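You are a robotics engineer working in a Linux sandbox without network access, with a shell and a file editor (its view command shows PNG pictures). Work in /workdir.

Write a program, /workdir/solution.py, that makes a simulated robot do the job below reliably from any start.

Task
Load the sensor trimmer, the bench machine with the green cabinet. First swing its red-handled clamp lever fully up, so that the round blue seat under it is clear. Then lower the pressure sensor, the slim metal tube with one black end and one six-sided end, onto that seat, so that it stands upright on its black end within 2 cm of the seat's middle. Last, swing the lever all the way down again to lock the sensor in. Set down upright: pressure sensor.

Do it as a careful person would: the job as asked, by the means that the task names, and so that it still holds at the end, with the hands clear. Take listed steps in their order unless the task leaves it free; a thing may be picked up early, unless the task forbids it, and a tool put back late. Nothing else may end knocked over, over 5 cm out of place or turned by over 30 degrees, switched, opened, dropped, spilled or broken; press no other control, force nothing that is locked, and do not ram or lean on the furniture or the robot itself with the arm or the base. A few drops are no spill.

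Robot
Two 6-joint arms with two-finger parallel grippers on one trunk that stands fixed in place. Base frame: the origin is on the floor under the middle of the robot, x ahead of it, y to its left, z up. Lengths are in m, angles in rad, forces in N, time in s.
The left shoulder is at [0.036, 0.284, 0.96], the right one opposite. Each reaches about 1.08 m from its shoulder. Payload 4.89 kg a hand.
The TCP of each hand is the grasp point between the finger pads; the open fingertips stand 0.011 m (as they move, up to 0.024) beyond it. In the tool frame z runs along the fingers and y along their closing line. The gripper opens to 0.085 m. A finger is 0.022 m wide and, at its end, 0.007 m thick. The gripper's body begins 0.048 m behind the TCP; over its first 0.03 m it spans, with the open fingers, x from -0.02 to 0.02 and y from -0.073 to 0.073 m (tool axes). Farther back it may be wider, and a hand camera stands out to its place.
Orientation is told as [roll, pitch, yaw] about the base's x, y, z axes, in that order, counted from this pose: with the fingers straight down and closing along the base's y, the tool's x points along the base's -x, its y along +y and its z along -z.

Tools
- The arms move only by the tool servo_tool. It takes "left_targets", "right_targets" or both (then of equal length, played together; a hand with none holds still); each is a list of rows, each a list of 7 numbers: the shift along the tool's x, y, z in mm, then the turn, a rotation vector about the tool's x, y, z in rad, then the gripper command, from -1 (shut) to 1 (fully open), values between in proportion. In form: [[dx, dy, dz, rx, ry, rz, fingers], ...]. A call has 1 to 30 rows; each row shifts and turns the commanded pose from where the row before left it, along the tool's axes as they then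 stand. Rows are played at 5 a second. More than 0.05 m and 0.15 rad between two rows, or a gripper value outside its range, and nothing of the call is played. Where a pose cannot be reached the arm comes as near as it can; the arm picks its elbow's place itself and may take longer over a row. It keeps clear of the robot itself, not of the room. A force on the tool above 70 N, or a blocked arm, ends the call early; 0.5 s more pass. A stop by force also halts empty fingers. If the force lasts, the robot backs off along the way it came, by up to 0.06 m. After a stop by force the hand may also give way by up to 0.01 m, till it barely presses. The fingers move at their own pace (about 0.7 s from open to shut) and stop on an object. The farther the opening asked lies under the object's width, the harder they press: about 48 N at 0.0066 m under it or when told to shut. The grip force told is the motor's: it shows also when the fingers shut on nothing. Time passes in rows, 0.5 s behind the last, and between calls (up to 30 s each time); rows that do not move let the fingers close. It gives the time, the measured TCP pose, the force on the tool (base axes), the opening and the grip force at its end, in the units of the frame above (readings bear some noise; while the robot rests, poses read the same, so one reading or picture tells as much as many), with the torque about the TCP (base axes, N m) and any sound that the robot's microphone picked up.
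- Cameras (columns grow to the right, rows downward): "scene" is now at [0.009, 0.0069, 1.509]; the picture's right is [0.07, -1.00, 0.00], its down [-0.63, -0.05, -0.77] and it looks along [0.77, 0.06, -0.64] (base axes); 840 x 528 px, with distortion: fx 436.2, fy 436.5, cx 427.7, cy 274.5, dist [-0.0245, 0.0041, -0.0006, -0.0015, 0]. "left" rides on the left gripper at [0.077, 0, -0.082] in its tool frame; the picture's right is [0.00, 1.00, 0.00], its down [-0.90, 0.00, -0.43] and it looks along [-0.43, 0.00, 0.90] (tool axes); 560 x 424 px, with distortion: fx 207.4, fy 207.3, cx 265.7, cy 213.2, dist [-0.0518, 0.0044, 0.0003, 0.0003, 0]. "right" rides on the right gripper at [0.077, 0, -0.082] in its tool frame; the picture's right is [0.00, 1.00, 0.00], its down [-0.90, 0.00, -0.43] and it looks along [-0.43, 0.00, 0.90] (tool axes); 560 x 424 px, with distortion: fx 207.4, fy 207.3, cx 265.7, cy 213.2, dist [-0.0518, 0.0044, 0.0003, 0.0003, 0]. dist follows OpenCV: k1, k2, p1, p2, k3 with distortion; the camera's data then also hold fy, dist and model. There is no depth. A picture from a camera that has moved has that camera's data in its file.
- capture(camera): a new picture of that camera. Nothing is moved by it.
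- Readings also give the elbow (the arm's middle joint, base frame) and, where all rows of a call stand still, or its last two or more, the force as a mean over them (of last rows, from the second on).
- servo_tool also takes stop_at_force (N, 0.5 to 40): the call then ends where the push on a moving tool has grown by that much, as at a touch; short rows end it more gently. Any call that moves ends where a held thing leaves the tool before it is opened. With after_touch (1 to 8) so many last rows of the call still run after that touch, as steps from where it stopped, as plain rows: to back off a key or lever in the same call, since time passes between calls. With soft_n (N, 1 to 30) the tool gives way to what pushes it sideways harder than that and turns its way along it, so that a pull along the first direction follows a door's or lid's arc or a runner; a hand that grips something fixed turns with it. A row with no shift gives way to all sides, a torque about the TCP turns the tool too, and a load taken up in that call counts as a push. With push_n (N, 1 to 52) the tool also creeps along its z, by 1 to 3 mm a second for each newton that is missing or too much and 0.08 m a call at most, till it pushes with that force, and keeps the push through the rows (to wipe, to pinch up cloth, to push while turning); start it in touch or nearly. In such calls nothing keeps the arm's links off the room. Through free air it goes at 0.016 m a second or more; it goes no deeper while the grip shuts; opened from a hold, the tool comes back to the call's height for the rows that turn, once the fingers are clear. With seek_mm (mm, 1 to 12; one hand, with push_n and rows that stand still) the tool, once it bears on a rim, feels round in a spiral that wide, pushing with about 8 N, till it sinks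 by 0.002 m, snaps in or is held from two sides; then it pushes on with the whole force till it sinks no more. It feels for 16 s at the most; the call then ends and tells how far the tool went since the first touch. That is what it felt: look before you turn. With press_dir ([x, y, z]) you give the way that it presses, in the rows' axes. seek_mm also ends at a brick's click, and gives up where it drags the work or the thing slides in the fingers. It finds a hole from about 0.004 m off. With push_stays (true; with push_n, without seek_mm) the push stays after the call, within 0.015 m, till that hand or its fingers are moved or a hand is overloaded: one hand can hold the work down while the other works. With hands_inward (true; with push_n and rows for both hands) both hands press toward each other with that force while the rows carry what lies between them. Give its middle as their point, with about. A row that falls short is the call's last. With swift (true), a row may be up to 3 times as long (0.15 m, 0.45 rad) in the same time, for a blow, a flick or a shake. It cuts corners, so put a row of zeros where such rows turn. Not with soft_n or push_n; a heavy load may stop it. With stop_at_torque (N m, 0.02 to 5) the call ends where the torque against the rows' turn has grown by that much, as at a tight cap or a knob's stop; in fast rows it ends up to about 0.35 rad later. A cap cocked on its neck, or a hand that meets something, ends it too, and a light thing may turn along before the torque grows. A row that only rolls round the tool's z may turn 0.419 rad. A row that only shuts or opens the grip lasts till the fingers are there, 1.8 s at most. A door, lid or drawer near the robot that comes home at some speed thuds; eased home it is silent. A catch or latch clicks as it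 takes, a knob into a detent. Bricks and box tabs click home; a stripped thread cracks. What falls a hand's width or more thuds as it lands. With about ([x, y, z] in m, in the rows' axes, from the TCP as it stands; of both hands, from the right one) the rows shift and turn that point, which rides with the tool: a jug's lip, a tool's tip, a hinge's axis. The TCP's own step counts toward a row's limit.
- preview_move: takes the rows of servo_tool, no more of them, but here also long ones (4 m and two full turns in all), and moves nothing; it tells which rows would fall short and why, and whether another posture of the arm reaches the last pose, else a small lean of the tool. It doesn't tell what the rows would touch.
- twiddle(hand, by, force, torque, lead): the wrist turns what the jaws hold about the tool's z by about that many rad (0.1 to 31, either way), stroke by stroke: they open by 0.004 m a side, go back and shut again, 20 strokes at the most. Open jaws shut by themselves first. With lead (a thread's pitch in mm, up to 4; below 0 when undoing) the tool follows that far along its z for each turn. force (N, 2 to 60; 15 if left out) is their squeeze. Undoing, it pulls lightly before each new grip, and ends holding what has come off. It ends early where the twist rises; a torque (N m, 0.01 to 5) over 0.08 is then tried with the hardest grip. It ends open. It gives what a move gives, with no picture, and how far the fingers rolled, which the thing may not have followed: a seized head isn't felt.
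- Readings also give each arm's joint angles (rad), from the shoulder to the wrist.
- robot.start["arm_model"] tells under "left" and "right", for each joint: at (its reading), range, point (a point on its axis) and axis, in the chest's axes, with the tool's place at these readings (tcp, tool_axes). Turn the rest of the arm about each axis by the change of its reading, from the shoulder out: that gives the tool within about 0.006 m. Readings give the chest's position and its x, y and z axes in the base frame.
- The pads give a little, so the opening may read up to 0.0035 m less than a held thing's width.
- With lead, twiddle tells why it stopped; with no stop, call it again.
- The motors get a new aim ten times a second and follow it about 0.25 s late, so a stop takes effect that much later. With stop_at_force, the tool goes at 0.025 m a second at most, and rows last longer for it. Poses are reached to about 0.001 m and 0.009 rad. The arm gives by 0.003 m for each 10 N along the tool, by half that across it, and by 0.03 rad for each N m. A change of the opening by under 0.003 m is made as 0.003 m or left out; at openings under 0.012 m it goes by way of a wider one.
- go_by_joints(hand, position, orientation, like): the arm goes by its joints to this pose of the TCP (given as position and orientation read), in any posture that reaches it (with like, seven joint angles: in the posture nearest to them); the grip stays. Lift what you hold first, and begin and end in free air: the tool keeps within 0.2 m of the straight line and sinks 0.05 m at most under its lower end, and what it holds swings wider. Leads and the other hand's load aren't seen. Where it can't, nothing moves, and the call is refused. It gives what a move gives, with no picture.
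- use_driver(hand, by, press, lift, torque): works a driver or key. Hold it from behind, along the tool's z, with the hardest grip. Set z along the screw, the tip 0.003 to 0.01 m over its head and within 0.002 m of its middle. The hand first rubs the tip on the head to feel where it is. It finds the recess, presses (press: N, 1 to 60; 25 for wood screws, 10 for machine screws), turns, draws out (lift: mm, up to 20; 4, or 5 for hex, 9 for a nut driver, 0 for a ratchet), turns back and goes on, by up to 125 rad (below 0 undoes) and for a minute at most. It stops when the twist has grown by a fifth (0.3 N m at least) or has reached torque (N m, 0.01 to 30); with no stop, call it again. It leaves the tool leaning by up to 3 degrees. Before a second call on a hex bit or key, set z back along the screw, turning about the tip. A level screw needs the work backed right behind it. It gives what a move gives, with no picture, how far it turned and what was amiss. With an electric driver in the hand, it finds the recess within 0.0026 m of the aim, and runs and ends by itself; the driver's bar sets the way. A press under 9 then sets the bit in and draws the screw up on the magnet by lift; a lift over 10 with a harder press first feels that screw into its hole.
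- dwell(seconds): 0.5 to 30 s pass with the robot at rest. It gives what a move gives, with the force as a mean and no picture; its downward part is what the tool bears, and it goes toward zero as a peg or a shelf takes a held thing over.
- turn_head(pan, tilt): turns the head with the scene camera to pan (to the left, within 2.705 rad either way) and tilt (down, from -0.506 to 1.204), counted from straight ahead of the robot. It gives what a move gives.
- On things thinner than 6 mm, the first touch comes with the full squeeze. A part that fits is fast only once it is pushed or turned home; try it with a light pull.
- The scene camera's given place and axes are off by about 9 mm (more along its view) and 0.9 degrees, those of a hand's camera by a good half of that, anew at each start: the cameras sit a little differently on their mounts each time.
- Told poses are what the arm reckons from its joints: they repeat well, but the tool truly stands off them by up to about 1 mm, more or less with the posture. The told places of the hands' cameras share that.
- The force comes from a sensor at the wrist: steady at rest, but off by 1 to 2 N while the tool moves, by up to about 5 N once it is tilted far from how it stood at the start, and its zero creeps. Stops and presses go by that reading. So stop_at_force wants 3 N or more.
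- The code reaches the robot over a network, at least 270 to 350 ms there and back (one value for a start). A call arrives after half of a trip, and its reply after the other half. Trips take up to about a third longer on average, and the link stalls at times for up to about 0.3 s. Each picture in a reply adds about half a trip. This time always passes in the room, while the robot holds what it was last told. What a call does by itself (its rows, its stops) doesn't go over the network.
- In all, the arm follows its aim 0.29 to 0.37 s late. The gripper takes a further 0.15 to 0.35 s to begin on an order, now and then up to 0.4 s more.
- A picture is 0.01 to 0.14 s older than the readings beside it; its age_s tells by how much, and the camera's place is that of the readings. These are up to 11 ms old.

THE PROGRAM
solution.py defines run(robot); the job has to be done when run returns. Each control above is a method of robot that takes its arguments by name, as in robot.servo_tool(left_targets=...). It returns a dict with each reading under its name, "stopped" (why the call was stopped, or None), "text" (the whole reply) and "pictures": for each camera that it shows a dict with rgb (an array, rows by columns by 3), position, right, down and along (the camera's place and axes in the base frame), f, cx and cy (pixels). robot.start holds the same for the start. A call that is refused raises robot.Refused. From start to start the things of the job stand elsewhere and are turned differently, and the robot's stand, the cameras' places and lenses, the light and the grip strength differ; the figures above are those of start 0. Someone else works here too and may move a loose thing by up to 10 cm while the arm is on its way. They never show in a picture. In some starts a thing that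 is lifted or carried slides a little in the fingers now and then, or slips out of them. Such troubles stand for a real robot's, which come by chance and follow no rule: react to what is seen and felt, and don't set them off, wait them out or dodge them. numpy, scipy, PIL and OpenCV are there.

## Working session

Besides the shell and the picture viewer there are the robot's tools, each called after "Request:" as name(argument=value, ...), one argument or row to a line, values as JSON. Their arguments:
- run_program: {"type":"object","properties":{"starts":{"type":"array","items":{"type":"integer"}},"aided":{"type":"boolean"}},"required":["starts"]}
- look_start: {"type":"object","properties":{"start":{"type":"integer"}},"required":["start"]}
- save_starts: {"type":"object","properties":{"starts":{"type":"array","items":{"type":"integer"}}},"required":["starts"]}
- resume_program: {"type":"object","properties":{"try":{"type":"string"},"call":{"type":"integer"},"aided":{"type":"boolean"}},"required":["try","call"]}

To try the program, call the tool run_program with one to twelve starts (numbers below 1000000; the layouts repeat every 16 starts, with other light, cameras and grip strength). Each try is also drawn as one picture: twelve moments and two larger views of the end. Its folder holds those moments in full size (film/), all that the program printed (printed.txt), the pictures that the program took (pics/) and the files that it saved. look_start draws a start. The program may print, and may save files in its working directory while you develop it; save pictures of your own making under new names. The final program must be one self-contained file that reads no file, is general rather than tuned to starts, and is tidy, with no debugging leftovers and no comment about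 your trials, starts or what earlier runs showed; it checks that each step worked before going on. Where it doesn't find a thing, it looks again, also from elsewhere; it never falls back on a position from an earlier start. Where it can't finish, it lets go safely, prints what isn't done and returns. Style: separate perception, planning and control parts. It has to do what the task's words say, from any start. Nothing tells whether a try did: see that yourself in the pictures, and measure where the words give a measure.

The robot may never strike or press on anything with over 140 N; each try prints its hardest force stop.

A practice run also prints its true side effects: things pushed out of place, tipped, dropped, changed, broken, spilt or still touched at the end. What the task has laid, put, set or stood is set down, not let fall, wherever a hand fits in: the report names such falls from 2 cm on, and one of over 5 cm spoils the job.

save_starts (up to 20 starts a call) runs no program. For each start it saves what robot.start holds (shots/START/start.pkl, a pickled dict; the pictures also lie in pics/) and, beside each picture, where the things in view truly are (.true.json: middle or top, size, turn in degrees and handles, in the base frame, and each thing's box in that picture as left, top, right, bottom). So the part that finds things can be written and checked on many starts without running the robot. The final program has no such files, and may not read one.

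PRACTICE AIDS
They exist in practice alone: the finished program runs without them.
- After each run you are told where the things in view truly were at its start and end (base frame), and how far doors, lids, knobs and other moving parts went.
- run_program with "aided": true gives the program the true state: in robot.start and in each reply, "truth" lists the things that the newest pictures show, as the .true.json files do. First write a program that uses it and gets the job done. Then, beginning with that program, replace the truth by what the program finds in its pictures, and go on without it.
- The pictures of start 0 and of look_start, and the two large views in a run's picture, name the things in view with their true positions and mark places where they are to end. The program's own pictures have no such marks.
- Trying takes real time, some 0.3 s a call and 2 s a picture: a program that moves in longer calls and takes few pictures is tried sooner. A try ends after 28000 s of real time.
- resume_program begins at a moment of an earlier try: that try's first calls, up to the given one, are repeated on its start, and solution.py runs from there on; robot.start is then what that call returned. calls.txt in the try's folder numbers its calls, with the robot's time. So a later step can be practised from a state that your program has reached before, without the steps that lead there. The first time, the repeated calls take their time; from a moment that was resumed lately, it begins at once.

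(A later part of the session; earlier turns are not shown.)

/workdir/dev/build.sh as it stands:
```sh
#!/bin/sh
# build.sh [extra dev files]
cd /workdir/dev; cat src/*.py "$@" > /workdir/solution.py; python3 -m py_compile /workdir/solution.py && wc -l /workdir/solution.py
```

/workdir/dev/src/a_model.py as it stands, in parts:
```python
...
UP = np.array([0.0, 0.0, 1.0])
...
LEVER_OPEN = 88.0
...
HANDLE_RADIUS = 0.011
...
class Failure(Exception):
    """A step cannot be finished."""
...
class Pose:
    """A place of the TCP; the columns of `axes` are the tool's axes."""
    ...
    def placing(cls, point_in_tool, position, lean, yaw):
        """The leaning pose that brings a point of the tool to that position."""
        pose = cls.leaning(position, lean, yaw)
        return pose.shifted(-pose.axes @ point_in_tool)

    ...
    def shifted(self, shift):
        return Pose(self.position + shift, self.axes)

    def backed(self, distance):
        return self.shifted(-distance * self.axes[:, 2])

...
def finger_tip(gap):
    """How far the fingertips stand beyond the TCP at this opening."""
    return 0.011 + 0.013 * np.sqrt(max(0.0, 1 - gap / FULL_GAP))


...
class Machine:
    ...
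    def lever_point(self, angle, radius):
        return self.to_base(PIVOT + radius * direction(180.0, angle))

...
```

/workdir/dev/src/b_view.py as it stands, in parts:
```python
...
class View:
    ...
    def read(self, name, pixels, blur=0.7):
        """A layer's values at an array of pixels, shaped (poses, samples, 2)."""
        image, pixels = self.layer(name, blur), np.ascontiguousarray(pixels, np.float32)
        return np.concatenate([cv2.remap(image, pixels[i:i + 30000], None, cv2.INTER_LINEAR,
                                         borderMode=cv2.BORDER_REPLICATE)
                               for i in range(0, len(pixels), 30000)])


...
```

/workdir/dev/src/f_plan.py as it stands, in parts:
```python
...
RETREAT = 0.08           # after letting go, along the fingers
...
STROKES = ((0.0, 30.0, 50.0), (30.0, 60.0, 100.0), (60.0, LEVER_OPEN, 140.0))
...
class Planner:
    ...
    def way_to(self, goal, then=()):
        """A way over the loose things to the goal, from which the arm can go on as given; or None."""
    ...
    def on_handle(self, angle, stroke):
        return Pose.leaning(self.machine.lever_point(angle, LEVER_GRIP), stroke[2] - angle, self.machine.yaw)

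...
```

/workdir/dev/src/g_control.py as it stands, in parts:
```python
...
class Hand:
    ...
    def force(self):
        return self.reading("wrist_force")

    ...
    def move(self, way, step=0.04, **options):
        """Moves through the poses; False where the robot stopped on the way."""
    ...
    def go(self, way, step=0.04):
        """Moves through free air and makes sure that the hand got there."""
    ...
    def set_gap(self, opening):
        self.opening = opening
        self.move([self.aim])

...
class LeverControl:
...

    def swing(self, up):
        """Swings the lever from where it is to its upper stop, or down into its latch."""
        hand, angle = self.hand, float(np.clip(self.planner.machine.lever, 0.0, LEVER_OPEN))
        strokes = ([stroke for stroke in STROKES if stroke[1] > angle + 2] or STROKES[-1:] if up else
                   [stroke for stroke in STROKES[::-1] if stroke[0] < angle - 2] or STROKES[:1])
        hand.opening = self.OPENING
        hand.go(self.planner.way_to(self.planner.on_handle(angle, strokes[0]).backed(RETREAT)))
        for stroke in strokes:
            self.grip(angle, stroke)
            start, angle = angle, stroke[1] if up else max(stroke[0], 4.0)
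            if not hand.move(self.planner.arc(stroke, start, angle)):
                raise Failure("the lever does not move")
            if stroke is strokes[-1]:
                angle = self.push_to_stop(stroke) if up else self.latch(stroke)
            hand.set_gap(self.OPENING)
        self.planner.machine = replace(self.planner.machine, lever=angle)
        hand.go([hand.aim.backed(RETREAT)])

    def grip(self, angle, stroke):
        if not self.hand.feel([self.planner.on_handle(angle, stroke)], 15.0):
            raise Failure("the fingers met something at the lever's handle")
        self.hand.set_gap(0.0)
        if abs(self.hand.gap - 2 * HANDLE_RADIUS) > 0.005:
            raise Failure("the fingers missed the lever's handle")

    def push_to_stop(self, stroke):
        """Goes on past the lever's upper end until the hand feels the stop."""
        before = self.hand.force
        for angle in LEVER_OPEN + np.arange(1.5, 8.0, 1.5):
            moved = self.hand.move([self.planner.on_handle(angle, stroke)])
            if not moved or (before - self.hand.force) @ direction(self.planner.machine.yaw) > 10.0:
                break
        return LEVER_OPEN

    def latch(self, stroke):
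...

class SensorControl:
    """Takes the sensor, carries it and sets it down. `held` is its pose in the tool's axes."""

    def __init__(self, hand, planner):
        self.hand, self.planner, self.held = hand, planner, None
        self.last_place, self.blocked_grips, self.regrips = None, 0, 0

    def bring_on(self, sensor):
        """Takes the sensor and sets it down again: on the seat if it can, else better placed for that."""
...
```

```bash
cd /workdir && cp dev/old/solution_v3.py solution.py; grep -E "swing|lever_angle|find_mount|fit_machine|latch" runs/030_start315/log.txt | sed "s/  */ /g" | cut -c1-190
```

```text
 find_mount (array([ 0.6, 0.9, -6.7]), array([-0.3, -0.5, 0.6])) 1.5s
 fit_machine (array([ 0.2, 0.1, -1. ]), 'yaw 0.1', '0.49') 0.5s
24 48s swing/go 4 [ 741.1 65.8 1001.2] F [ 1.4 -0.8 1.2] gap 42.3 | L -0.0 S [-288. -234. 3.] 0
25 53s swing/grip/feel 16 [801.6 66. 949.4] F [ 1.1 -0.8 1.2] gap 42.3 | L -0.0 S [-288. -234. 3.] 0
26 54s swing/grip/set_gap 1 [801.7 66. 949.5] F [ 1.6 -0.8 1. ] gap 21.6 | L 0.0 S [-288. -234. 3.] 0
27 58s swing 11 [ 820.9 66.4 1024.8] F [-8.2 0.9 -0.9] gap 21.6 | L 29.2 S [-288. -234. 3.] 0
28 60s swing/set_gap 1 [ 820.9 66.4 1024.8] F [ 1. -0.1 -0.2] gap 42.0 | L 29.2 S [-288. -234. 3.] 0
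29 62s swing/grip/feel 9 [ 823.1 66.1 1026.1] F [ 1.9 -0.4 1.8] gap 42.0 | L 29.2 S [-288. -234. 3.] 0
30 64s swing/grip/set_gap 1 [ 823. 66.3 1025.6] F [ 2.6 -0.3 1.9] gap 22.1 | L 29.2 S [-288. -234. 3.] 0
31 67s swing 11 [ 877.4 66.2 1080.9] F [-3.8 -1.6 -1.5] gap 22.1 | L 58.8 S [-288. -234. 3.] 0
32 69s swing/set_gap 1 [ 877.7 66.2 1081.1] F [ 1.3 -0.9 0.3] gap 42.3 | L 59.0 S [-288. -234. 3.] 0
33 72s swing/grip/feel 7 [ 878.5 65.7 1081.2] F [ 2.3 -1. 1.8] gap 42.3 | L 59.0 S [-288. -234. 3.] 0
34 74s swing/grip/set_gap 1 [ 878.5 66.2 1081.2] F [ 2.4 -1.2 2.3] gap 21.6 | L 58.9 S [-288. -234. 3.] 0
35 77s swing 10 [ 947.9 66.4 1101.5] F [ 0.1 -2.3 2.2] gap 21.6 | L 86.8 S [-288. -234. 3.] 0
36 78s swing/push_to_stop 1 [ 951.1 66.6 1101.6] F [-3.9 -1.9 1.7] gap 21.6 | L 88.0 S [-288. -234. 3.] 0
37 79s swing/push_to_stop 1 [ 951.5 66.6 1101.6] F [-16.4 2.2 -0.5] gap 21.6 | L 88.0 S [-288. -234. 3.] 0
38 82s swing/set_gap 1 [ 951.5 66.6 1101.6] F [ 1.2 -0.4 0.4] gap 41.7 | L 88.0 S [-288. -234. 3.] 0
39 84s swing/go 3 [ 896.7 66.2 1154.1] F [ 1.5 -0.5 0. ] gap 41.7 | L 88.0 S [-288. -234. 3.] 0
 lever_angle 88.25 0.0s
87 159s swing/go 7 [ 885.8 65.6 1151.4] F [ 1.3 -0.8 1. ] gap 42.0 | L 88.0 S [ 1. 1. 33.] 0
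88 163s swing/grip/feel 16 [ 948.3 65.5 1102.1] F [ 1.5 -0.7 0.4] gap 42.0 | L 88.0 S [ 1. 1. 33.] 0
89 164s swing/grip/set_gap 1 [ 948.5 66.3 1101.7] F [0.6 1.4 0.3] gap 21.6 | L 88.0 S [ 1. 1. 33.] 0
90 167s swing 10 [ 878.7 66.3 1081.7] F [3.8 2.4 2.2] gap 21.6 | L 60.2 S [ 1. 1. 33.] 0
91 170s swing/set_gap 1 [ 878.5 66.3 1081.5] F [ 1.6 -0.1 2.1] gap 42.0 | L 60.1 S [ 1. 1. 33.] 0
92 172s swing/grip/feel 7 [ 878.2 65.9 1081.7] F [1.2 0. 0.4] gap 42.0 | L 60.1 S [ 1. 1. 33.] 0
93 174s swing/grip/set_gap 1 [ 878.2 66.2 1081.7] F [0.4 2. 0.2] gap 22.1 | L 60.1 S [ 1. 1. 33.] 0
94 177s swing 11 [ 822.5 66.2 1025.9] F [6. 1.7 1.7] gap 22.1 | L 30.1 S [ 1. 1. 33.] 0
95 179s swing/set_gap 1 [ 821.8 64.9 1026.2] F [ 1.7 -0.8 1.7] gap 42.3 | L 30.0 S [ 1. 1. 33.] 0
96 182s swing/grip/feel 9 [ 821.7 65.4 1025.8] F [ 0.4 -0.1 0. ] gap 42.3 | L 30.0 S [ 1. 1. 33.] 0
97 183s swing/grip/set_gap 1 [ 821.8 66.2 1025.5] F [-0.6 1.9 -0.4] gap 21.6 | L 30.0 S [ 1. 1. 33.] 0
98 186s swing 9 [802.5 66.3 961.1] F [3.1 1.9 1.2] gap 21.6 | L 4.4 S [ 1. 1. 33.] 0
99 187s swing/latch 1 [802. 66.4 955.9] F [1.1 0.3 2.2] gap 21.6 | L 2.5 S [ 1. 1. 33.] 0
100 188s swing/latch 1 [802. 66.4 955.4] F [2.2 2.5 6.8] gap 21.6 | L 2.4 S [ 1. 1. 33.] 0
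101 189s swing/latch 1 [802.2 66.3 955.1] F [ 1.5 2.9 10.4] gap 21.6 | L 2.3 S [ 1. 1. 33.] 0
102 190s swing/latch 1 [802.2 66.3 954.8] F [ 1.2 3.3 13.7] gap 21.6 | L 2.2 S [ 1. 1. 33.] 0
103 192s swing/latch 1 [802.2 66.2 954.6] F [ 1. 3.2 17.6] gap 21.6 | L 2.1 S [ 1. 1. 33.] 0
104 193s swing/latch 1 [802.2 66.2 954.1] F [ 1.1 3.6 22.6] gap 21.6 | L 2.0 S [ 1. 1. 33.] 0
105 194s swing/latch 1 [802.2 66.2 953.9] F [ 1.7 3.1 25.7] gap 21.6 | L 2.0 S [ 1. 1. 33.] 0
106 195s swing/latch 1 [802.2 66.2 953.6] F [ 1.8 3.5 29.3] gap 21.6 | L 1.9 S [ 1. 1. 33.] 0
107 196s swing/latch 1 [802.1 66.2 953. ] F [ 1.6 3.8 34.6] gap 21.6 | L 1.8 S [ 1. 1. 33.] 0
108 197s swing/latch 1 [802.2 66.2 952.8] F [ 1.2 3.9 38.7] gap 21.6 | L 1.7 S [ 1. 1. 33.] 0
109 198s swing/latch 1 [802.4 66.2 950.5] F [-1.4 4. 40.5] gap 21.6 | L 1.7 S [ 1. 1. 33.] 0
110 199s swing/latch 1 [802.5 66.1 948.1] F [-1. 5. 40.] gap 21.6 | L 1.6 S [ 1. 1. 33.] 0
111 201s swing/latch 1 [802.6 66.2 945.2] F [-1.9 4.5 39.3] gap 21.6 | L 1.6 S [ 1. 1. 33.] 0
112 202s swing/latch 1 [803. 66.1 942.1] F [-1.2 3.4 36.5] gap 21.6 | L 1.6 S [ 1. 1. 33.] 0
113 203s swing/latch 1 [803.2 66.2 931.5] F [-4.2 3.5 23.3] gap 22.7 | L 1.3 S [ 1. 1. 33.] 0
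114 204s swing/latch 1 [803.2 66.2 931.2] F [-4.3 3.7 28.7] gap 22.7 | L 1.2 S [ 1. 1. 33.] 0
115 205s swing/latch 1 [803.3 66.3 931.4] F [ 1.3 -0.6 -32.1] gap 22.7 | L 1.2 S [ 1. 1. 33.] 0
116 207s swing/set_gap 1 [803.7 66.2 931.9] F [ 1.6 -1.4 0.9] gap 42.3 click | L 0.0 S [ 1. 1. 33.] 0
117 209s swing/go 2 [740. 65.9 996.6] F [ 1.8 -1. 0.2] gap 42.3 | L 0.0 S [ 1. 1. 33.] 0
 lever_angle -0.25 0.0s
```

```bash
cd /workdir && python - <<'E'
import glob,re
for f in sorted(glob.glob('runs/*/log.txt')):
    L=[l for l in open(f) if 'swing/latch' in l]
    if not L: continue
    out=[]
    for l in L:
        m=re.search(r'\[([^\]]*)\] F \[([^\]]*)\].*\| L (\S+)',l)
        if not m: continue
        z=float(m[1].split()[2]); F=float(m[2].split()[2])
        out.append((z,F,float(m[3]),'click' in l))
    if not out: continue
    k=next((i for i,o in enumerate(out) if o[3]),None)
    pre=out[:k] if k is not None else out
    print(f[5:-8].ljust(16),'n',len(out),'click at',k,'maxF before %.0f'%max([o[1] for o in pre] or [0]),'L before %.1f'%(pre[-1][2] if pre else -1),'zmin %.0f'%min(o[0] for o in out),'Lend',out[-1][2])
E
sed -n 1,16p dev/src/f_plan.py; sed -n 134,163p solution.py
```

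```text
008_start0       n 10 click at 8 maxF before 28 L before 1.6 zmin 950 Lend 0.6
009_start15      n 8 click at 6 maxF before 18 L before 1.6 zmin 950 Lend 0.6
009_start3       n 7 click at 5 maxF before 12 L before 1.1 zmin 952 Lend 0.5
009_start6       n 11 click at 9 maxF before 28 L before 0.8 zmin 948 Lend 0.4
010_start17      n 9 click at 7 maxF before 19 L before 1.0 zmin 951 Lend 0.4
010_start18      n 12 click at 10 maxF before 33 L before 1.6 zmin 947 Lend 0.5
012_start19      n 11 click at 9 maxF before 31 L before 1.7 zmin 951 Lend 0.5
012_start24      n 10 click at 8 maxF before 23 L before 0.8 zmin 953 Lend 0.3
012_start26      n 10 click at 8 maxF before 30 L before 0.8 zmin 950 Lend 0.4
014_start27      n 8 click at 6 maxF before 16 L before 0.9 zmin 950 Lend 0.4
014_start28      n 9 click at 7 maxF before 21 L before 0.9 zmin 950 Lend 0.4
014_start29      n 8 click at 6 maxF before 13 L before 1.5 zmin 949 Lend 0.5
014_start30      n 12 click at 10 maxF before 37 L before 1.6 zmin 950 Lend 0.4
015_start34      n 9 click at 7 maxF before 22 L before 0.8 zmin 951 Lend 0.3
016_start31      n 9 click at 7 maxF before 17 L before 1.1 zmin 950 Lend 0.5
019_start14      n 11 click at 9 maxF before 30 L before 1.4 zmin 948 Lend 0.4
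019_start17      n 9 click at 7 maxF before 20 L before 1.0 zmin 951 Lend 0.5
019_start40      n 11 click at 9 maxF before 28 L before 1.6 zmin 951 Lend 0.4
019_start41      n 8 click at 6 maxF before 16 L before 1.0 zmin 950 Lend 0.5
019_start42      n 7 click at 4 maxF before 10 L before 1.0 zmin 952 Lend 0.1
019_start43      n 11 click at 9 maxF before 26 L before 0.7 zmin 950 Lend 0.3
019_start44      n 8 click at 6 maxF before 15 L before 0.7 zmin 949 Lend 0.4
019_start45      n 12 click at 10 maxF before 29 L before 0.7 zmin 948 Lend 0.3
019_start46      n 9 click at 7 maxF before 19 L before 1.0 zmin 948 Lend 0.5
019_start6       n 11 click at 9 maxF before 32 L before 1.6 zmin 950 Lend 0.4
020_start15      n 9 click at 7 maxF before 18 L before 1.1 zmin 949 Lend 0.5
020_start3       n 8 click at 6 maxF before 13 L before 0.8 zmin 951 Lend 0.3
020_start32      n 9 click at 7 maxF before 19 L before 0.8 zmin 952 Lend 0.4
020_start33      n 11 click at 9 maxF before 32 L before 1.6 zmin 950 Lend 0.5
020_start37      n 12 click at 10 maxF before 37 L before 1.6 zmin 950 Lend 0.4
020_start39      n 12 click at 10 maxF before 38 L before 1.6 zmin 952 Lend 0.2
022_start5003    n 13 click at 11 maxF before 40 L before 1.6 zmin 949 Lend 0.2
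022_start718284  n 10 click at 8 maxF before 28 L before 1.6 zmin 950 Lend 0.6
024_start48      n 9 click at 7 maxF before 25 L before 1.0 zmin 953 Lend 0.5
024_start53      n 9 click at 7 maxF before 20 L before 1.1 zmin 951 Lend 0.5
024_start59      n 12 click at 10 maxF before 31 L before 0.7 zmin 949 Lend 0.3
026_start57      n 9 click at 7 maxF before 22 L before 0.8 zmin 950 Lend 0.3
027_start57      n 9 click at 7 maxF before 22 L before 1.4 zmin 950 Lend 0.5
027_start60      n 11 click at 9 maxF before 35 L before 1.6 zmin 951 Lend 0.5
027_start61      n 8 click at 5 maxF before 12 L before 1.6 zmin 950 Lend 0.3
027_start62      n 14 click at 12 maxF before 41 L before 1.6 zmin 947 Lend 0.1
027_start63      n 12 click at 10 maxF before 39 L before 1.6 zmin 951 Lend 0.3
027_start64      n 11 click at 9 maxF before 26 L before 0.7 zmin 949 Lend 0.2
027_start65      n 9 click at 7 maxF before 16 L before 1.0 zmin 952 Lend 0.4
027_start66      n 7 click at 5 maxF before 15 L before 1.2 zmin 949 Lend 0.6
027_start67      n 11 click at 9 maxF before 33 L before 1.7 zmin 952 Lend 0.4
027_start68      n 6 click at 4 maxF before 14 L before 1.1 zmin 951 Lend 0.5
027_start69      n 9 click at 7 maxF before 17 L before 0.8 zmin 952 Lend 0.5
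027_start70      n 7 click at 5 maxF before 13 L before 1.1 zmin 952 Lend 0.6
030_start315     n 17 click at None maxF before 40 L before 1.2 zmin 931 Lend 1.2
# ----------------------------------------------------------------------------
# Planning
# ----------------------------------------------------------------------------

SAFE_HEIGHT = 0.11       # of the TCP over the seat, where the fingers pass over all loose things
CARRY_HEIGHT = 0.020     # of the sensor's foot over what it crosses
STAND_OFF = 0.10         # before a grip, along the fingers
RETREAT = 0.08           # after letting go, along the fingers
LEVER_GRIP = 0.152       # from the pivot
GRIP_YAWS = np.array([0.0, -20.0, 20.0, -40.0, 40.0, -65.0, 65.0])  # from the trimmer's, the most wanted first
# Lever strokes as (from, to, lean + lever angle): the hand turns with the lever and regrips between them.
STROKES = ((0.0, 30.0, 50.0), (30.0, 60.0, 100.0), (60.0, LEVER_OPEN, 140.0))
# Grips on a lying sensor as (where along it, the hand's yaws from its heading, width, opening).
TURNING_GRIPS = ((0.033, (0, 180), 0.024, 0.042), (0.033, (90, -90), SENSOR_LENGTH, FULL_GAP),
                 (0.012, (0, 180), 0.024, 0.036), (0.050, (0, 180), 0.024, 0.036))
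# Camera places in the trimmer's axes as (x, y, z, lean, yaw); the first three are high ones.


def finger_tip(gap):
    """How far the fingertips stand beyond the TCP at this opening."""
    return 0.011 + 0.013 * np.sqrt(max(0.0, 1 - gap / FULL_GAP))


def finger_boxes(gap):
    """Boxes (low corner, high corner) round both fingers at this opening, in tool axes."""
    inner, tip = gap / 2, finger_tip(gap)
    one = np.array([[[-0.011, inner, tip - 0.038], [0.011, inner + 0.008, tip]],
                    [[-0.014, inner, tip - 0.052], [0.014, inner + 0.026, tip - 0.038]],
                    [[-0.019, 0.8 * inner, -0.052], [0.019, inner + 0.031, tip - 0.052]],
                    [[-0.020, 0.0, -0.090], [0.020, 0.048 + 0.6 * inner, -0.050]]])
    return np.concatenate([one, np.sort(one * [1, -1, 1], axis=1)])


def hand_boxes(gap):
    """Boxes round the fingers, the wrist, and the camera with its arm."""
    return np.concatenate([finger_boxes(gap), [[[-0.056, -0.045, -0.170], [0.056, 0.045, -0.078]],
                                               [[-0.072, -0.072, -0.280], [0.072, 0.072, -0.170]],
                                               [[0.030, -0.020, -0.118], [0.102, 0.020, -0.070]]]])


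def box_distances(points, boxes):
    """Distances from points to the nearest of some boxes; negative inside."""
    outside = np.maximum(boxes[:, 0] - points[..., None, :], points[..., None, :] - boxes[:, 1])
    return (np.linalg.norm(np.maximum(outside, 0), axis=-1) + np.minimum(outside.max(-1), 0)).min(-1)
```

```bash
cd /workdir && sed -n 100,133p solution.py && sed -n 168,192p solution.py && sed -n 917,1006p solution.py
```

```text
@dataclass(frozen=True)
class Pose:
    """A place of the TCP; the columns of `axes` are the tool's axes."""
    position: np.ndarray
    axes: np.ndarray

    @classmethod
    def leaning(cls, position, lean, yaw):
        """Fingers tipped forward by `lean` from straight down, then turned by `yaw` about the vertical."""
        return cls(np.asarray(position, float), turn("z", yaw) @ turn("y", -lean) @ STRAIGHT_DOWN)

    @classmethod
    def placing(cls, point_in_tool, position, lean, yaw):
        """The leaning pose that brings a point of the tool to that position."""
        pose = cls.leaning(position, lean, yaw)
        return pose.shifted(-pose.axes @ point_in_tool)

    @property
    def yaw(self):
        return wrapped(heading_of(self.axes[:, 1]) - 90.0)

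    @property
    def lean(self):
        return float(np.degrees(np.arctan2(self.axes[:, 2] @ direction(self.yaw), -self.axes[2, 2])))

    def shifted(self, shift):
        return Pose(self.position + shift, self.axes)

    def backed(self, distance):
        return self.shifted(-distance * self.axes[:, 2])

    def to_base(self, points):
        return self.position + points @ self.axes.T


@dataclass(frozen=True)
class Machine:
    """Where the trimmer stands, and its lever's angle."""
    seat: np.ndarray
    yaw: float
    lever: float = 0.0

    def to_base(self, points):
        return self.seat + np.asarray(points) @ turn("z", self.yaw).T

    def to_own(self, points):
        return (np.asarray(points) - self.seat) @ turn("z", self.yaw)

    def lever_point(self, angle, radius):
        return self.to_base(PIVOT + radius * direction(180.0, angle))

    def ground(self, points):
        """Height of the bench, the plate or the seat under these points."""
        x, y, _ = np.moveaxis(self.to_own(points), -1, 0)
        on_plate = (x > PLATE_X[0]) & (x < PLATE_X[1]) & (y > PLATE_Y[0]) & (y < PLATE_Y[1])
        level = np.where(on_plate, PLATE_TOP, BENCH_TOP)
        return self.seat[2] + np.where(np.hypot(x, y) < SEAT_RADIUS, 0.0, level)



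class Planner:
    """Chooses poses and ways that the arm reaches and that keep the hand clear."""

    def __init__(self, hand, machine, views):
        self.hand, self.machine, self.views = hand, machine, views

    def obstacles(self):
        """The trimmer and the bench as boxes in the trimmer's axes."""
        lever = PIVOT + np.linspace(0.0, HANDLE_SPAN[1] - 0.012, 9)[:, None] * direction(180.0, self.machine.lever)
        pad = PIVOT + 0.064 * direction(180.0, self.machine.lever) + 0.018 * direction(180.0, self.machine.lever - 90)
        return np.concatenate([
            FIXTURES, NEIGHBOURS, np.stack([lever - 0.012, lever + 0.012], 1), [[pad - 0.016, pad + 0.016]],
            [[[BENCH_X[0], -2.0, -0.2], [1.0, 2.0, BENCH_TOP]],
             [[PLATE_X[0], PLATE_Y[0], -0.2], [PLATE_X[1], PLATE_Y[1], PLATE_TOP]],
             [[-SEAT_RADIUS, -SEAT_RADIUS, -0.2], [SEAT_RADIUS, SEAT_RADIUS, 0.0]]]])

    def hand_points(self, poses, gap):
        points = np.concatenate([box_points(box, min(0.6 * np.ptp(box, axis=0).min(), 0.025))
                                 for box in hand_boxes(gap)])
        return np.concatenate([pose.to_base(points) for pose in poses])

    def clearance(self, poses, gap):
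        return box_distances(self.machine.to_own(self.hand_points(poses, gap)), self.obstacles()).min()

    def wrists(self, way):
        return self.hand.arm.follow(self.hand.joints, steps_along(self.hand.aim, way, 0.06, 12.0)[1:])

    def arm_fits(self, way):
        """Whether the arm reaches along this way with its wrist clear of the machines."""
        wrists = self.wrists(way)
        return wrists is not None and box_distances(self.machine.to_own(wrists), self.obstacles()).min() > WRIST_RADIUS

    def reaches(self, way):
        """Whether the arm can go this way, clear of the machines and of the robot itself."""
        return self.arm_fits(way) and self.hand.can_follow(way)

    def doubt(self, way, poses, gap):
        """How much of the hand at the poses, and of the wrist on the way, is low where no view showed free space."""
        underside = WRIST_RADIUS * np.r_[direction(np.arange(0, 360, 60), -55.0), [-UP]]
        wrists = (self.wrists(way)[..., None, :] + underside).reshape(-1, 3)
        points = np.r_[self.hand_points(poses, gap + 0.010), wrists]
        x, y, z = self.machine.to_own(points).T
        by_plate = (x > PLATE_X[0] - 0.03) & (y > PLATE_Y[0] - 0.02) & (y < PLATE_Y[1] + 0.02)
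        points = points[(z < LOOSE_TOP) & (x > BENCH_X[0] + 0.03) & ~by_plate]
        return int(np.sum(~np.any([view.sees_through(points) for view in self.views], 0)))

    def is_low(self, pose):
        return pose.position[2] < self.machine.seat[2] + SAFE_HEIGHT

    def way_to(self, goal, then=()):
        """A way over the loose things to the goal, from which the arm can go on as given; or None."""
        def raised(pose):
            return pose.shifted(max(0.0, self.machine.seat[2] + SAFE_HEIGHT - pose.position[2]) * UP)

        start = raised(self.hand.aim)
        drawn_in = start.shifted(-0.08 * direction(self.machine.yaw))
        for out, via in itertools.product(([start], [start, drawn_in], [drawn_in]), ([], [self.rest()])):
            across = [*via, raised(goal)]
            if self.clearance(steps_along(out[-1], across, 0.03, 12.0), FULL_GAP) > 0.008:
                if self.reaches([*out, *across, goal, *then]):
                    return [*out, *across, goal]
        return None

    def first_way(self, goals):
        return next(filter(None, map(self.way_to, goals)), None)

    def rest(self):
        return Pose.leaning(self.machine.to_base([-0.26, 0.0, 0.24]), 20.0, self.machine.yaw)

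    def camera_at(self, x, y, z, lean, yaw):
        return Pose.placing(CAMERA_IN_TOOL, self.machine.to_base([x, y, z]), lean, self.machine.yaw + yaw)

    def way_to_see(self, point, yaw):
        """A way to a good, near view of a point on the bench or the trimmer, from about that side."""
        own = self.machine.to_own(point)
        return self.first_way(self.camera_at(*(own - 0.22 * direction(side, slant - 90.0)), slant - 15.0, side)
                              for side in (yaw, yaw - 15.0, yaw + 15.0) for slant in (42.0, 50.0))

    def way_to_see_lever(self):
        sides = (1, -1) if self.hand.side == "left" else (-1, 1)
        return self.first_way(self.camera_at(-0.24, 0.15 * side, 0.22, 52.0, -30.0 * side) for side in sides)

    def on_handle(self, angle, stroke):
        return Pose.leaning(self.machine.lever_point(angle, LEVER_GRIP), stroke[2] - angle, self.machine.yaw)

    def arc(self, stroke, start, end):
        return [self.on_handle(angle, stroke) for angle in np.linspace(start, end, 2 + int(abs(end - start) / 3))[1:]]
```

```bash
cd /workdir && python - <<'E'
import re
def sub(path, old, new):
    s=open(path).read(); assert s.count(old)==1,(path,old,s.count(old)); open(path,'w').write(s.replace(old,new))
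P='dev/src/f_plan.py'; C='dev/src/g_control.py'
sub(P,"LEVER_GRIP = 0.152       # from the pivot\n","LEVER_GRIP = 0.152       # where the fingers hold the handle, from the pivot\nLEVER_PRESS = 0.162      # where the fingertips press on it\n")
sub(P,"STROKES = ((0.0, 30.0, 50.0),","STROKES = ((4.0, 30.0, 50.0),")
sub(P,"    def arc(self, stroke, start, end):",'''    def over_handle(self):
        """The shut fingertips' lower edge a little over the handle of the lowered lever."""
        place = self.machine.lever_point(0.0, LEVER_PRESS) + (HANDLE_RADIUS + 0.016) * UP
        return Pose.placing([0.011, 0.0, finger_tip(0.0)], place, STROKES[0][2], self.machine.yaw)

    def arc(self, stroke, start, end):''')
s=open(C).read()
a=s.index("    def swing(self, up):"); b=s.index("    def grip(self, angle, stroke):")
s=s[:a]+'''    def swing(self, up):
        """Swings the lever from where it is to its upper stop, or down into its catch."""
        angle = float(np.clip(self.planner.machine.lever, 0.0, LEVER_OPEN))
        strokes = ([stroke for stroke in STROKES if stroke[1] > angle + 2] or STROKES[-1:] if up else
                   [stroke for stroke in STROKES[::-1] if stroke[0] < angle - 2])
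        if strokes:
            self.lead(angle, strokes, up)
        if not up:
            self.press_home()

    def lead(self, angle, strokes, up):
        """Leads the handle through the strokes and lets go of it."""
        hand = self.hand
        hand.opening = self.OPENING
        hand.go(self.planner.way_to(self.planner.on_handle(angle, strokes[0]).backed(RETREAT)))
        for stroke in strokes:
            self.grip(angle, stroke)
            start, angle = angle, stroke[1] if up else stroke[0]
            if not hand.move(self.planner.arc(stroke, start, angle)):
                raise Failure("the lever does not move")
            if angle == LEVER_OPEN:
                self.push_to_stop(stroke)
            hand.set_gap(self.OPENING)
        self.planner.machine = replace(self.planner.machine, lever=angle)
        hand.go([hand.aim.backed(RETREAT)])

'''+s[b:]
a=s.index("        return LEVER_OPEN\n"); b=s.index("class SensorControl")
s=s[:a]+'''
    def press_home(self):
        """Presses the lever through its catch onto its stop; from above, as the catch can be too stiff for a pinch."""
        hand, over, clicked = self.hand, self.planner.over_handle(), False
        hand.opening = 0.0
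        hand.go(self.planner.way_to(over.backed(RETREAT), [over]))
        hand.go([over], 0.02)
        for depth in np.arange(0.010, 0.058, 0.003):
            moved = hand.move([over.shifted(-depth * UP)])
            clicked = clicked or hand.clicked
            home = not moved or hand.force[2] > (15.0 if clicked else 52.0)
            if home:
                break
        hand.go([over, over.backed(RETREAT)])
        if not home:
            raise Failure("the fingertips missed the lever's handle")


'''+s[b:]
open(C,'w').write(s)
E
sed -n '/^class LeverControl/,/^class SensorControl/p' dev/src/g_control.py; dev/build.sh spy.py; awk 'length>120' dev/src/*.py
```

```text
class LeverControl:
    """Swings the clamp lever by its handle."""

    OPENING = 0.042

    def __init__(self, hand, planner):
        self.hand, self.planner = hand, planner

    def swing(self, up):
        """Swings the lever from where it is to its upper stop, or down into its catch."""
        angle = float(np.clip(self.planner.machine.lever, 0.0, LEVER_OPEN))
        strokes = ([stroke for stroke in STROKES if stroke[1] > angle + 2] or STROKES[-1:] if up else
                   [stroke for stroke in STROKES[::-1] if stroke[0] < angle - 2])
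        if strokes:
            self.lead(angle, strokes, up)
        if not up:
            self.press_home()

    def lead(self, angle, strokes, up):
        """Leads the handle through the strokes and lets go of it."""
        hand = self.hand
        hand.opening = self.OPENING
        hand.go(self.planner.way_to(self.planner.on_handle(angle, strokes[0]).backed(RETREAT)))
        for stroke in strokes:
            self.grip(angle, stroke)
            start, angle = angle, stroke[1] if up else stroke[0]
            if not hand.move(self.planner.arc(stroke, start, angle)):
                raise Failure("the lever does not move")
            if angle == LEVER_OPEN:
                self.push_to_stop(stroke)
            hand.set_gap(self.OPENING)
        self.planner.machine = replace(self.planner.machine, lever=angle)
        hand.go([hand.aim.backed(RETREAT)])

    def grip(self, angle, stroke):
        if not self.hand.feel([self.planner.on_handle(angle, stroke)], 15.0):
            raise Failure("the fingers met something at the lever's handle")
        self.hand.set_gap(0.0)
        if abs(self.hand.gap - 2 * HANDLE_RADIUS) > 0.005:
            raise Failure("the fingers missed the lever's handle")

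    def push_to_stop(self, stroke):
        """Goes on past the lever's upper end until the hand feels the stop."""
        before = self.hand.force
        for angle in LEVER_OPEN + np.arange(1.5, 8.0, 1.5):
            moved = self.hand.move([self.planner.on_handle(angle, stroke)])
            if not moved or (before - self.hand.force) @ direction(self.planner.machine.yaw) > 10.0:
                break

    def press_home(self):
        """Presses the lever through its catch onto its stop; from above, as the catch can be too stiff for a pinch."""
        hand, over, clicked = self.hand, self.planner.over_handle(), False
        hand.opening = 0.0
        hand.go(self.planner.way_to(over.backed(RETREAT), [over]))
        hand.go([over], 0.02)
        for depth in np.arange(0.010, 0.058, 0.003):
            moved = hand.move([over.shifted(-depth * UP)])
            clicked = clicked or hand.clicked
            home = not moved or hand.force[2] > (15.0 if clicked else 52.0)
            if home:
                break
        hand.go([over, over.backed(RETREAT)])
        if not home:
            raise Failure("the fingertips missed the lever's handle")


class SensorControl:
1669 /workdir/solution.py
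```

Request:
run_program(
  starts=[315,62,63,68,42,5003],
  aided=true,
)

```text
start 315: the program ran to its end; ended at 219 s after 120 calls; force stops 0; side effects: none; picture: runs/031_start315/film.png
truly, at the start (base frame, m): sensor trimmer clamp lever middle [0.866, 0.066, 0.947], turned to -0.0 degrees (shut 0.0, open 88.0); pressure sensor middle [0.602, -0.168, 0.853], turned -24.0 degrees; sensor trimmer nest top [0.89, 0.066, 0.85], turned 0.0 degrees
truly, at the end (base frame, m): sensor trimmer clamp lever middle [0.866, 0.066, 0.947], turned to 0.0 degrees (shut 0.0, open 88.0); pressure sensor middle [0.889, 0.066, 0.883], turned -24.0 degrees; sensor trimmer nest top [0.89, 0.066, 0.85], turned 0.0 degrees; motor capacitor middle [0.64, 0.41, 0.86], turned -90.0 degrees; motor capacitor middle [0.64, 0.34, 0.86], turned -90.0 degrees
truly, parts that move: sensor trimmer clamp lever turns from 0 (shut) to 88 (open) degrees: -0 at the start, -0 to 88 on the way, 0 at the end; capacitor meter start button slides from 0 (shut) to 5 (open) mm: -0 at the start, -0 to -0 on the way, -0 at the end; capacitor meter discharge button slides from 0 (shut) to 5 (open) mm: -0 at the start, -0 to -0 on the way, -0 at the end; sensor trimmer start button slides from 0 (shut) to 5 (open) mm: -0 at the start, -0 to -0 on the way, -0 at the end; sensor trimmer trim switch turns from 0 (shut) to 90 (open) degrees: 0 at the start, 0 to 0 on the way, 0 at the end; sensor trimmer power switch turns from 0 (shut) to 90 (open) degrees: -0 at the start, -0 to -0 on the way, -0 at the end; capacitor meter power switch turns from 0 (shut) to 90 (open) degrees: -0 at the start, -0 to -0 on the way, -0 at the end; electrical bench sensors drawer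 slides from 0 (shut) to 363 (open) mm: 0 at the start, 0 to 0 on the way, 0 at the end
Done: the sensor stands on the seat and the lever is down.

start 62: the program ran to its end; ended at 280 s after 178 calls; force stops 0; side effects: none; picture: runs/031_start62/film.png
truly, at the start (base frame, m): sensor trimmer clamp lever middle [0.816, 0.016, 0.947], turned to -0.0 degrees (shut 0.0, open 88.0); pressure sensor middle [0.64, -0.113, 0.853], turned -22.0 degrees; sensor trimmer nest top [0.84, 0.016, 0.85], turned 0.0 degrees
truly, at the end (base frame, m): sensor trimmer clamp lever middle [0.816, 0.016, 0.948], turned to 0.2 degrees (shut 0.0, open 88.0); pressure sensor middle [0.841, 0.016, 0.883], turned -19.0 degrees; sensor trimmer nest top [0.84, 0.016, 0.85], turned 0.0 degrees; tray for passed parts middle [0.69, -0.52, 0.845], turned -90.0 degrees
truly, parts that move: sensor trimmer clamp lever turns from 0 (shut) to 88 (open) degrees: -0 at the start, -0 to 88 on the way, 0.2 at the end; capacitor meter start button slides from 0 (shut) to 5 (open) mm: -0 at the start, -0 to -0 on the way, -0 at the end; capacitor meter discharge button slides from 0 (shut) to 5 (open) mm: -0 at the start, -0 to -0 on the way, -0 at the end; sensor trimmer start button slides from 0 (shut) to 5 (open) mm: -0 at the start, -0 to -0 on the way, -0 at the end; sensor trimmer trim switch turns from 0 (shut) to 90 (open) degrees: 0 at the start, 0 to 0 on the way, 0 at the end; sensor trimmer power switch turns from 0 (shut) to 90 (open) degrees: -0 at the start, -0 to -0 on the way, -0 at the end; capacitor meter power switch turns from 0 (shut) to 90 (open) degrees: -0 at the start, -0 to -0 on the way, -0 at the end; electrical bench sensors drawer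 slides from 0 (shut) to 363 (open) mm: 0 at the start, 0 to 0 on the way, 0 at the end
Done: the sensor stands on the seat and the lever is down.

start 63: the program ran to its end; ended at 238 s after 132 calls; force stops 0; side effects: none; picture: runs/031_start63/film.png
truly, at the start (base frame, m): sensor trimmer clamp lever middle [0.866, 0.066, 0.947], turned to -0.0 degrees (shut 0.0, open 88.0); pressure sensor middle [0.704, 0.067, 0.853], turned 109.0 degrees; sensor trimmer nest top [0.89, 0.066, 0.85], turned 0.0 degrees
truly, at the end (base frame, m): sensor trimmer clamp lever middle [0.866, 0.066, 0.948], turned to 0.2 degrees (shut 0.0, open 88.0); pressure sensor middle [0.89, 0.065, 0.883], turned 112.0 degrees; sensor trimmer nest top [0.89, 0.066, 0.85], turned 0.0 degrees; motor capacitor middle [0.64, 0.405, 0.86], turned -90.0 degrees; motor capacitor middle [0.64, 0.335, 0.86], turned -90.0 degrees
truly, parts that move: sensor trimmer clamp lever turns from 0 (shut) to 88 (open) degrees: -0 at the start, -0 to 88 on the way, 0.2 at the end; capacitor meter start button slides from 0 (shut) to 5 (open) mm: -0 at the start, -0 to -0 on the way, -0 at the end; capacitor meter discharge button slides from 0 (shut) to 5 (open) mm: -0 at the start, -0 to -0 on the way, -0 at the end; sensor trimmer start button slides from 0 (shut) to 5 (open) mm: -0 at the start, -0 to -0 on the way, -0 at the end; sensor trimmer trim switch turns from 0 (shut) to 90 (open) degrees: 0 at the start, 0 to 0 on the way, 0 at the end; sensor trimmer power switch turns from 0 (shut) to 90 (open) degrees: -0 at the start, -0 to -0 on the way, -0 at the end; capacitor meter power switch turns from 0 (shut) to 90 (open) degrees: -0 at the start, -0 to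 -0 on the way, -0 at the end
Done: the sensor stands on the seat and the lever is down.

start 68: the program ran to its end; ended at 202 s after 110 calls; force stops 0; side effects: none; picture: runs/031_start68/film.png
truly, at the start (base frame, m): sensor trimmer clamp lever middle [0.816, 0.016, 0.947], turned to -0.0 degrees (shut 0.0, open 88.0); pressure sensor middle [0.58, 0.076, 0.853], turned -78.0 degrees; sensor trimmer nest top [0.84, 0.016, 0.85], turned 0.0 degrees
truly, at the end (base frame, m): sensor trimmer clamp lever middle [0.816, 0.016, 0.948], turned to 0.1 degrees (shut 0.0, open 88.0); pressure sensor middle [0.842, 0.014, 0.883], turned -69.0 degrees; sensor trimmer nest top [0.84, 0.016, 0.85], turned 0.0 degrees; tray for passed parts middle [0.69, -0.52, 0.845], turned -90.0 degrees
truly, parts that move: sensor trimmer clamp lever turns from 0 (shut) to 88 (open) degrees: -0 at the start, -0 to 88 on the way, 0.1 at the end; capacitor meter start button slides from 0 (shut) to 5 (open) mm: -0 at the start, -0 to -0 on the way, -0 at the end; capacitor meter discharge button slides from 0 (shut) to 5 (open) mm: -0 at the start, -0 to -0 on the way, -0 at the end; sensor trimmer start button slides from 0 (shut) to 5 (open) mm: -0 at the start, -0 to -0 on the way, -0 at the end; sensor trimmer trim switch turns from 0 (shut) to 90 (open) degrees: 0 at the start, 0 to 0 on the way, 0 at the end; sensor trimmer power switch turns from 0 (shut) to 90 (open) degrees: -0 at the start, -0 to -0 on the way, -0 at the end; capacitor meter power switch turns from 0 (shut) to 90 (open) degrees: -0 at the start, -0 to -0 on the way, -0 at the end
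Done: the sensor stands on the seat and the lever is down.

start 42: the program ran to its end; ended at 211 s after 116 calls; force stops 0; side effects: none; picture: runs/031_start42/film.png
truly, at the start (base frame, m): sensor trimmer clamp lever middle [0.816, 0.066, 0.947], turned to -0.0 degrees (shut 0.0, open 88.0); pressure sensor middle [0.638, -0.094, 0.853], turned 155.0 degrees; sensor trimmer nest top [0.84, 0.066, 0.85], turned 0.0 degrees
truly, at the end (base frame, m): sensor trimmer clamp lever middle [0.816, 0.066, 0.947], turned to 0.0 degrees (shut 0.0, open 88.0); pressure sensor middle [0.843, 0.066, 0.883], turned 156.0 degrees; sensor trimmer nest top [0.84, 0.066, 0.85], turned 0.0 degrees; motor capacitor middle [0.59, 0.47, 0.86], turned -90.0 degrees; motor capacitor middle [0.59, 0.4, 0.86], turned -90.0 degrees; capacitor meter discharge button middle [0.73, 0.41, 0.849], slid to -0.0 (shut 0.0, open 0.005); capacitor meter start button middle [0.73, 0.345, 0.849], slid to -0.0 (shut 0.0, open 0.005)
truly, parts that move: sensor trimmer clamp lever turns from 0 (shut) to 88 (open) degrees: -0 at the start, -0 to 88 on the way, 0 at the end; capacitor meter start button slides from 0 (shut) to 5 (open) mm: -0 at the start, -0 to -0 on the way, -0 at the end; capacitor meter discharge button slides from 0 (shut) to 5 (open) mm: -0 at the start, -0 to -0 on the way, -0 at the end; sensor trimmer start button slides from 0 (shut) to 5 (open) mm: -0 at the start, -0 to -0 on the way, -0 at the end; sensor trimmer trim switch turns from 0 (shut) to 90 (open) degrees: 0 at the start, 0 to 0 on the way, 0 at the end; sensor trimmer power switch turns from 0 (shut) to 90 (open) degrees: -0 at the start, -0 to -0 on the way, -0 at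 the end; capacitor meter power switch turns from 0 (shut) to 90 (open) degrees: -0 at the start, -0 to -0 on the way, -0 at the end; electrical bench sensors drawer slides from 0 (shut) to 363 (open) mm: 0 at the start, 0 to 0 on the way, 0 at the end
Done: the sensor stands on the seat and the lever is down.

start 5003: the program ran to its end; ended at 222 s after 121 calls; force stops 0; side effects: none; picture: runs/031_start5003/film.png
truly, at the start (base frame, m): sensor trimmer clamp lever middle [0.866, 0.066, 0.947], turned to -0.0 degrees (shut 0.0, open 88.0); pressure sensor middle [0.602, -0.168, 0.853], turned -24.0 degrees; sensor trimmer nest top [0.89, 0.066, 0.85], turned 0.0 degrees; sensor trimmer start button middle [0.78, -0.175, 0.849], slid to -0.0 (shut 0.0, open 0.005)
truly, at the end (base frame, m): sensor trimmer clamp lever middle [0.866, 0.066, 0.947], turned to 0.0 degrees (shut 0.0, open 88.0); pressure sensor middle [0.892, 0.063, 0.883], turned -23.0 degrees; sensor trimmer nest top [0.89, 0.066, 0.85], turned 0.0 degrees; motor capacitor middle [0.64, 0.41, 0.86], turned -90.0 degrees; motor capacitor middle [0.64, 0.34, 0.86], turned -90.0 degrees
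truly, parts that move: sensor trimmer clamp lever turns from 0 (shut) to 88 (open) degrees: -0 at the start, -0 to 88 on the way, 0 at the end; sensor trimmer start button slides from 0 (shut) to 5 (open) mm: -0 at the start, -0 to -0 on the way, -0 at the end; capacitor meter start button slides from 0 (shut) to 5 (open) mm: -0 at the start, -0 to -0 on the way, -0 at the end; capacitor meter discharge button slides from 0 (shut) to 5 (open) mm: -0 at the start, -0 to -0 on the way, -0 at the end; sensor trimmer trim switch turns from 0 (shut) to 90 (open) degrees: 0 at the start, 0 to 0 on the way, 0 at the end; sensor trimmer power switch turns from 0 (shut) to 90 (open) degrees: -0 at the start, -0 to -0 on the way, -0 at the end; capacitor meter power switch turns from 0 (shut) to 90 (open) degrees: -0 at the start, -0 to -0 on the way, -0 at the end; electrical bench sensors drawer slides from 0 (shut) to 363 (open) mm: 0 at the start, 0 to 0 on the way, 0 at the end
Done: the sensor stands on the seat and the lever is down.
```

```bash
cd /workdir && for s in 315 62 63 68 42 5003; do echo "== $s"; grep -E "press_home|lever_angle|Trying|Traceback" runs/031_start$s/log.txt | sed "s/  */ /g; s/swing\/press_home//; s/ S \[.*//" | cut -c1-120; done
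```

```text
== 315
 lever_angle 88.25 0.0s
102 193s /go 4 [ 719. 66.4 1053.6] F [ 1.4 -0.8 0.2] gap 0.0 | L 2.6
103 194s /go 5 [ 780.7 66.1 1002.1] F [ 0.8 -0.2 1. ] gap 0.0 | L 2.6
104 196s  1 [780.5 66.3 992.5] F [ 1. -0.4 2.5] gap 0.0 | L 2.5
105 197s  1 [780.3 66.3 992.1] F [ 1.6 -0.7 5.9] gap 0.0 | L 2.4
106 198s  1 [780. 66.1 991.7] F [ 1.4 -0.4 11. ] gap 0.0 | L 2.3
107 199s  1 [779.8 66.1 991.2] F [ 1.9 -0.3 16.1] gap 0.0 | L 2.2
108 200s  1 [779.8 66. 990.8] F [ 2.4 -0.5 20. ] gap 0.0 | L 2.1
109 201s  1 [779.7 66. 990.4] F [ 2.2 0.1 24.5] gap 0.0 | L 1.9
110 202s  1 [779.5 65.8 989.9] F [-0.7 0.6 29.4] gap 0.0 | L 1.8
111 204s  1 [779.4 65.8 989.6] F [-0.5 0.5 33.1] gap 0.0 | L 1.7
112 205s  1 [779.2 66. 989.2] F [-0.2 0.8 38.1] gap 0.0 | L 1.6
113 206s  1 [778.9 66. 985.5] F [ 0.3 0.6 36.4] gap 0.0 click | L 0.3
114 207s /go 4 [ 718.5 66. 1053.3] F [ 1.7 -0.5 0.2] gap 0.0 | L 0.0
 lever_angle 0.0 0.0s
== 62
 lever_angle 88.75 0.0s
161 254s /go 4 [ 670.6 16.1 1053.4] F [ 3.4 1.7 -0.2] gap 0.0 | L 2.5
162 257s /go 5 [ 731.8 16.3 1002.5] F [3.1 1.7 0.1] gap 0.0 | L 2.5
163 258s  1 [731.7 15.8 992.8] F [3.5 1.4 2.3] gap 0.0 | L 2.4
164 259s  1 [731.6 15.8 992.6] F [3.8 1.3 6. ] gap 0.0 | L 2.4
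165 260s  1 [731.6 15.8 992. ] F [ 4. 1.1 10.9] gap 0.0 | L 2.3
166 261s  1 [731.5 15.7 991.5] F [ 4.4 0.8 15.9] gap 0.0 | L 2.1
167 262s  1 [731.4 16. 991. ] F [ 4.4 0.6 19.2] gap 0.0 | L 2.0
168 263s  1 [731.2 16. 990.6] F [ 4.3 0.2 23.7] gap 0.0 | L 1.9
169 264s  1 [730.8 15.7 990.3] F [ 4.6 0.3 27.2] gap 0.0 | L 1.8
170 266s  1 [730.7 15.7 989.9] F [ 2.2 0.1 32.3] gap 0.0 | L 1.7
171 267s  1 [730.7 15.9 986.8] F [ 2.5 0.4 32.1] gap 0.0 click | L 0.5
172 268s /go 4 [ 669.9 15.5 1053.9] F [3.8 1.5 0.1] gap 0.0 | L 0.2
 lever_angle 0.25 0.0s
== 63
 lever_angle 87.75 0.0s
115 212s /go 4 [ 719.9 67.2 1051.8] F [-2.3 0.4 0.2] gap 0.0 | L 2.5
116 214s /go 5 [ 781.2 66.7 1000.5] F [-2.7 0.8 0.9] gap 0.0 | L 2.5
117 215s  1 [781. 66.7 992.2] F [-1.4 0.4 5. ] gap 0.0 | L 2.4
118 216s  1 [780.8 66.8 991.8] F [-2.8 0.6 9.4] gap 0.0 | L 2.3
119 217s  1 [780.7 66.9 991.6] F [-2.1 0.9 12.9] gap 0.0 | L 2.2
120 218s  1 [780.6 66.8 991. ] F [-2.1 0.9 17.9] gap 0.0 | L 2.1
121 220s  1 [780.4 66.8 990.7] F [-2.2 1.5 21.2] gap 0.0 | L 2.0
122 221s  1 [780.5 67.1 990.3] F [-2.4 1.4 25.7] gap 0.0 | L 1.8
123 222s  1 [780.4 67. 989.8] F [-5.2 3.2 31.4] gap 0.0 | L 1.7
124 223s  1 [780.1 67. 986.7] F [-6. 3.6 30.4] gap 0.0 click | L 0.6
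125 225s /go 4 [ 719.5 66.5 1051.7] F [-2.2 0.4 0.8] gap 0.0 | L 0.2
 lever_angle 0.0 0.0s
== 68
 lever_angle 88.5 0.0s
96 180s /go 4 [ 671. 14.9 1052.2] F [-1.7 -0.9 2.3] gap 0.0 | L 2.4
97 182s /go 5 [ 732.3 14.4 1001.4] F [-1.4 -0.7 2.7] gap 0.0 | L 2.4
98 183s  1 [732.1 14. 991.6] F [-1.5 -0.8 3.9] gap 0.0 | L 2.2
99 184s  1 [731.8 14. 990.9] F [-1.2 -0.7 7.4] gap 0.0 | L 2.1
100 185s  1 [731.8 13.9 990. ] F [-1.1 -1. 11.9] gap 0.0 | L 1.8
101 186s  1 [731.6 14.1 987.5] F [-1.8 -1.3 11.7] gap 0.0 | L 0.8
102 187s  1 [731.4 13.9 986.3] F [-1.5 -1.8 14.1] gap 0.0 click | L 0.4
103 188s  1 [731.3 14.1 985.4] F [-1.2 -2.3 17.7] gap 0.0 | L 0.1
104 190s /go 4 [ 671.3 14.4 1052.7] F [-1.2 -0.7 2.1] gap 0.0 | L 0.1
 lever_angle 0.25 0.0s
== 42
 lever_angle 88.25 0.0s
102 189s /go 4 [ 670.4 67.1 1051.9] F [-1.1 1.5 -2.6] gap 0.0 | L 2.4
103 191s /go 5 [732.1 67.5 999.7] F [-1.9 2.1 -1.8] gap 0.0 | L 2.4
104 192s  1 [732.1 67.2 991.9] F [-1. 1.6 0.5] gap 0.0 | L 2.2
105 193s  1 [731.9 67.2 991.2] F [-1.3 1.9 5.3] gap 0.0 | L 1.9
106 194s  1 [731.7 67.4 990.3] F [-2.1 2.8 9.5] gap 0.0 | L 1.7
107 196s  1 [731.4 67.4 987.5] F [-1.9 2.6 8.9] gap 0.0 click | L 0.6
108 197s  1 [731.3 67.3 986.2] F [-1.4 2.2 11.6] gap 0.0 | L 0.2
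109 198s  1 [731.1 67.4 985.4] F [-0.8 2.6 16.6] gap 0.0 | L 0.1
110 200s /go 4 [ 670.5 67.6 1051.9] F [-1.2 1.6 -2.7] gap 0.0 | L 0.0
 lever_angle 0.0 0.0s
== 5003
 lever_angle 88.75 0.0s
104 196s /go 4 [ 720.4 67.2 1052.4] F [ 0.5 -2.5 -0.9] gap 0.0 | L 2.5
105 198s /go 5 [ 781.4 67.2 1001.1] F [-0.2 -2.4 0.2] gap 0.0 | L 2.5
106 199s  1 [781.8 67.4 992.7] F [ 1.2 -2.4 3.4] gap 0.0 | L 2.4
107 201s  1 [781.6 67.5 992.2] F [ 1. -2.1 8.3] gap 0.0 | L 2.3
108 202s  1 [781.5 67.4 992. ] F [-0.2 0.5 11.8] gap 0.0 | L 2.2
109 203s  1 [781.3 67.4 991.5] F [-0.2 0.7 16.7] gap 0.0 | L 2.1
110 204s  1 [781.1 67.3 991.1] F [ 0. 0.6 22.2] gap 0.0 | L 2.0
111 206s  1 [780.9 67.4 990.8] F [ 0.1 0.7 25.5] gap 0.0 | L 1.9
112 207s  1 [781. 67.4 990.3] F [-0.1 1. 30.3] gap 0.0 | L 1.7
113 208s  1 [780.9 67.4 990. ] F [ 0.3 1.2 34.1] gap 0.0 | L 1.6
114 209s  1 [780.5 67.4 986.1] F [-0.3 1. 33.2] gap 0.0 click | L 0.3
115 211s /go 4 [ 720.3 66.9 1052.5] F [ 0.3 -2.4 -0.8] gap 0.0 | L 0.0
 lever_angle 0.0 0.0s
```

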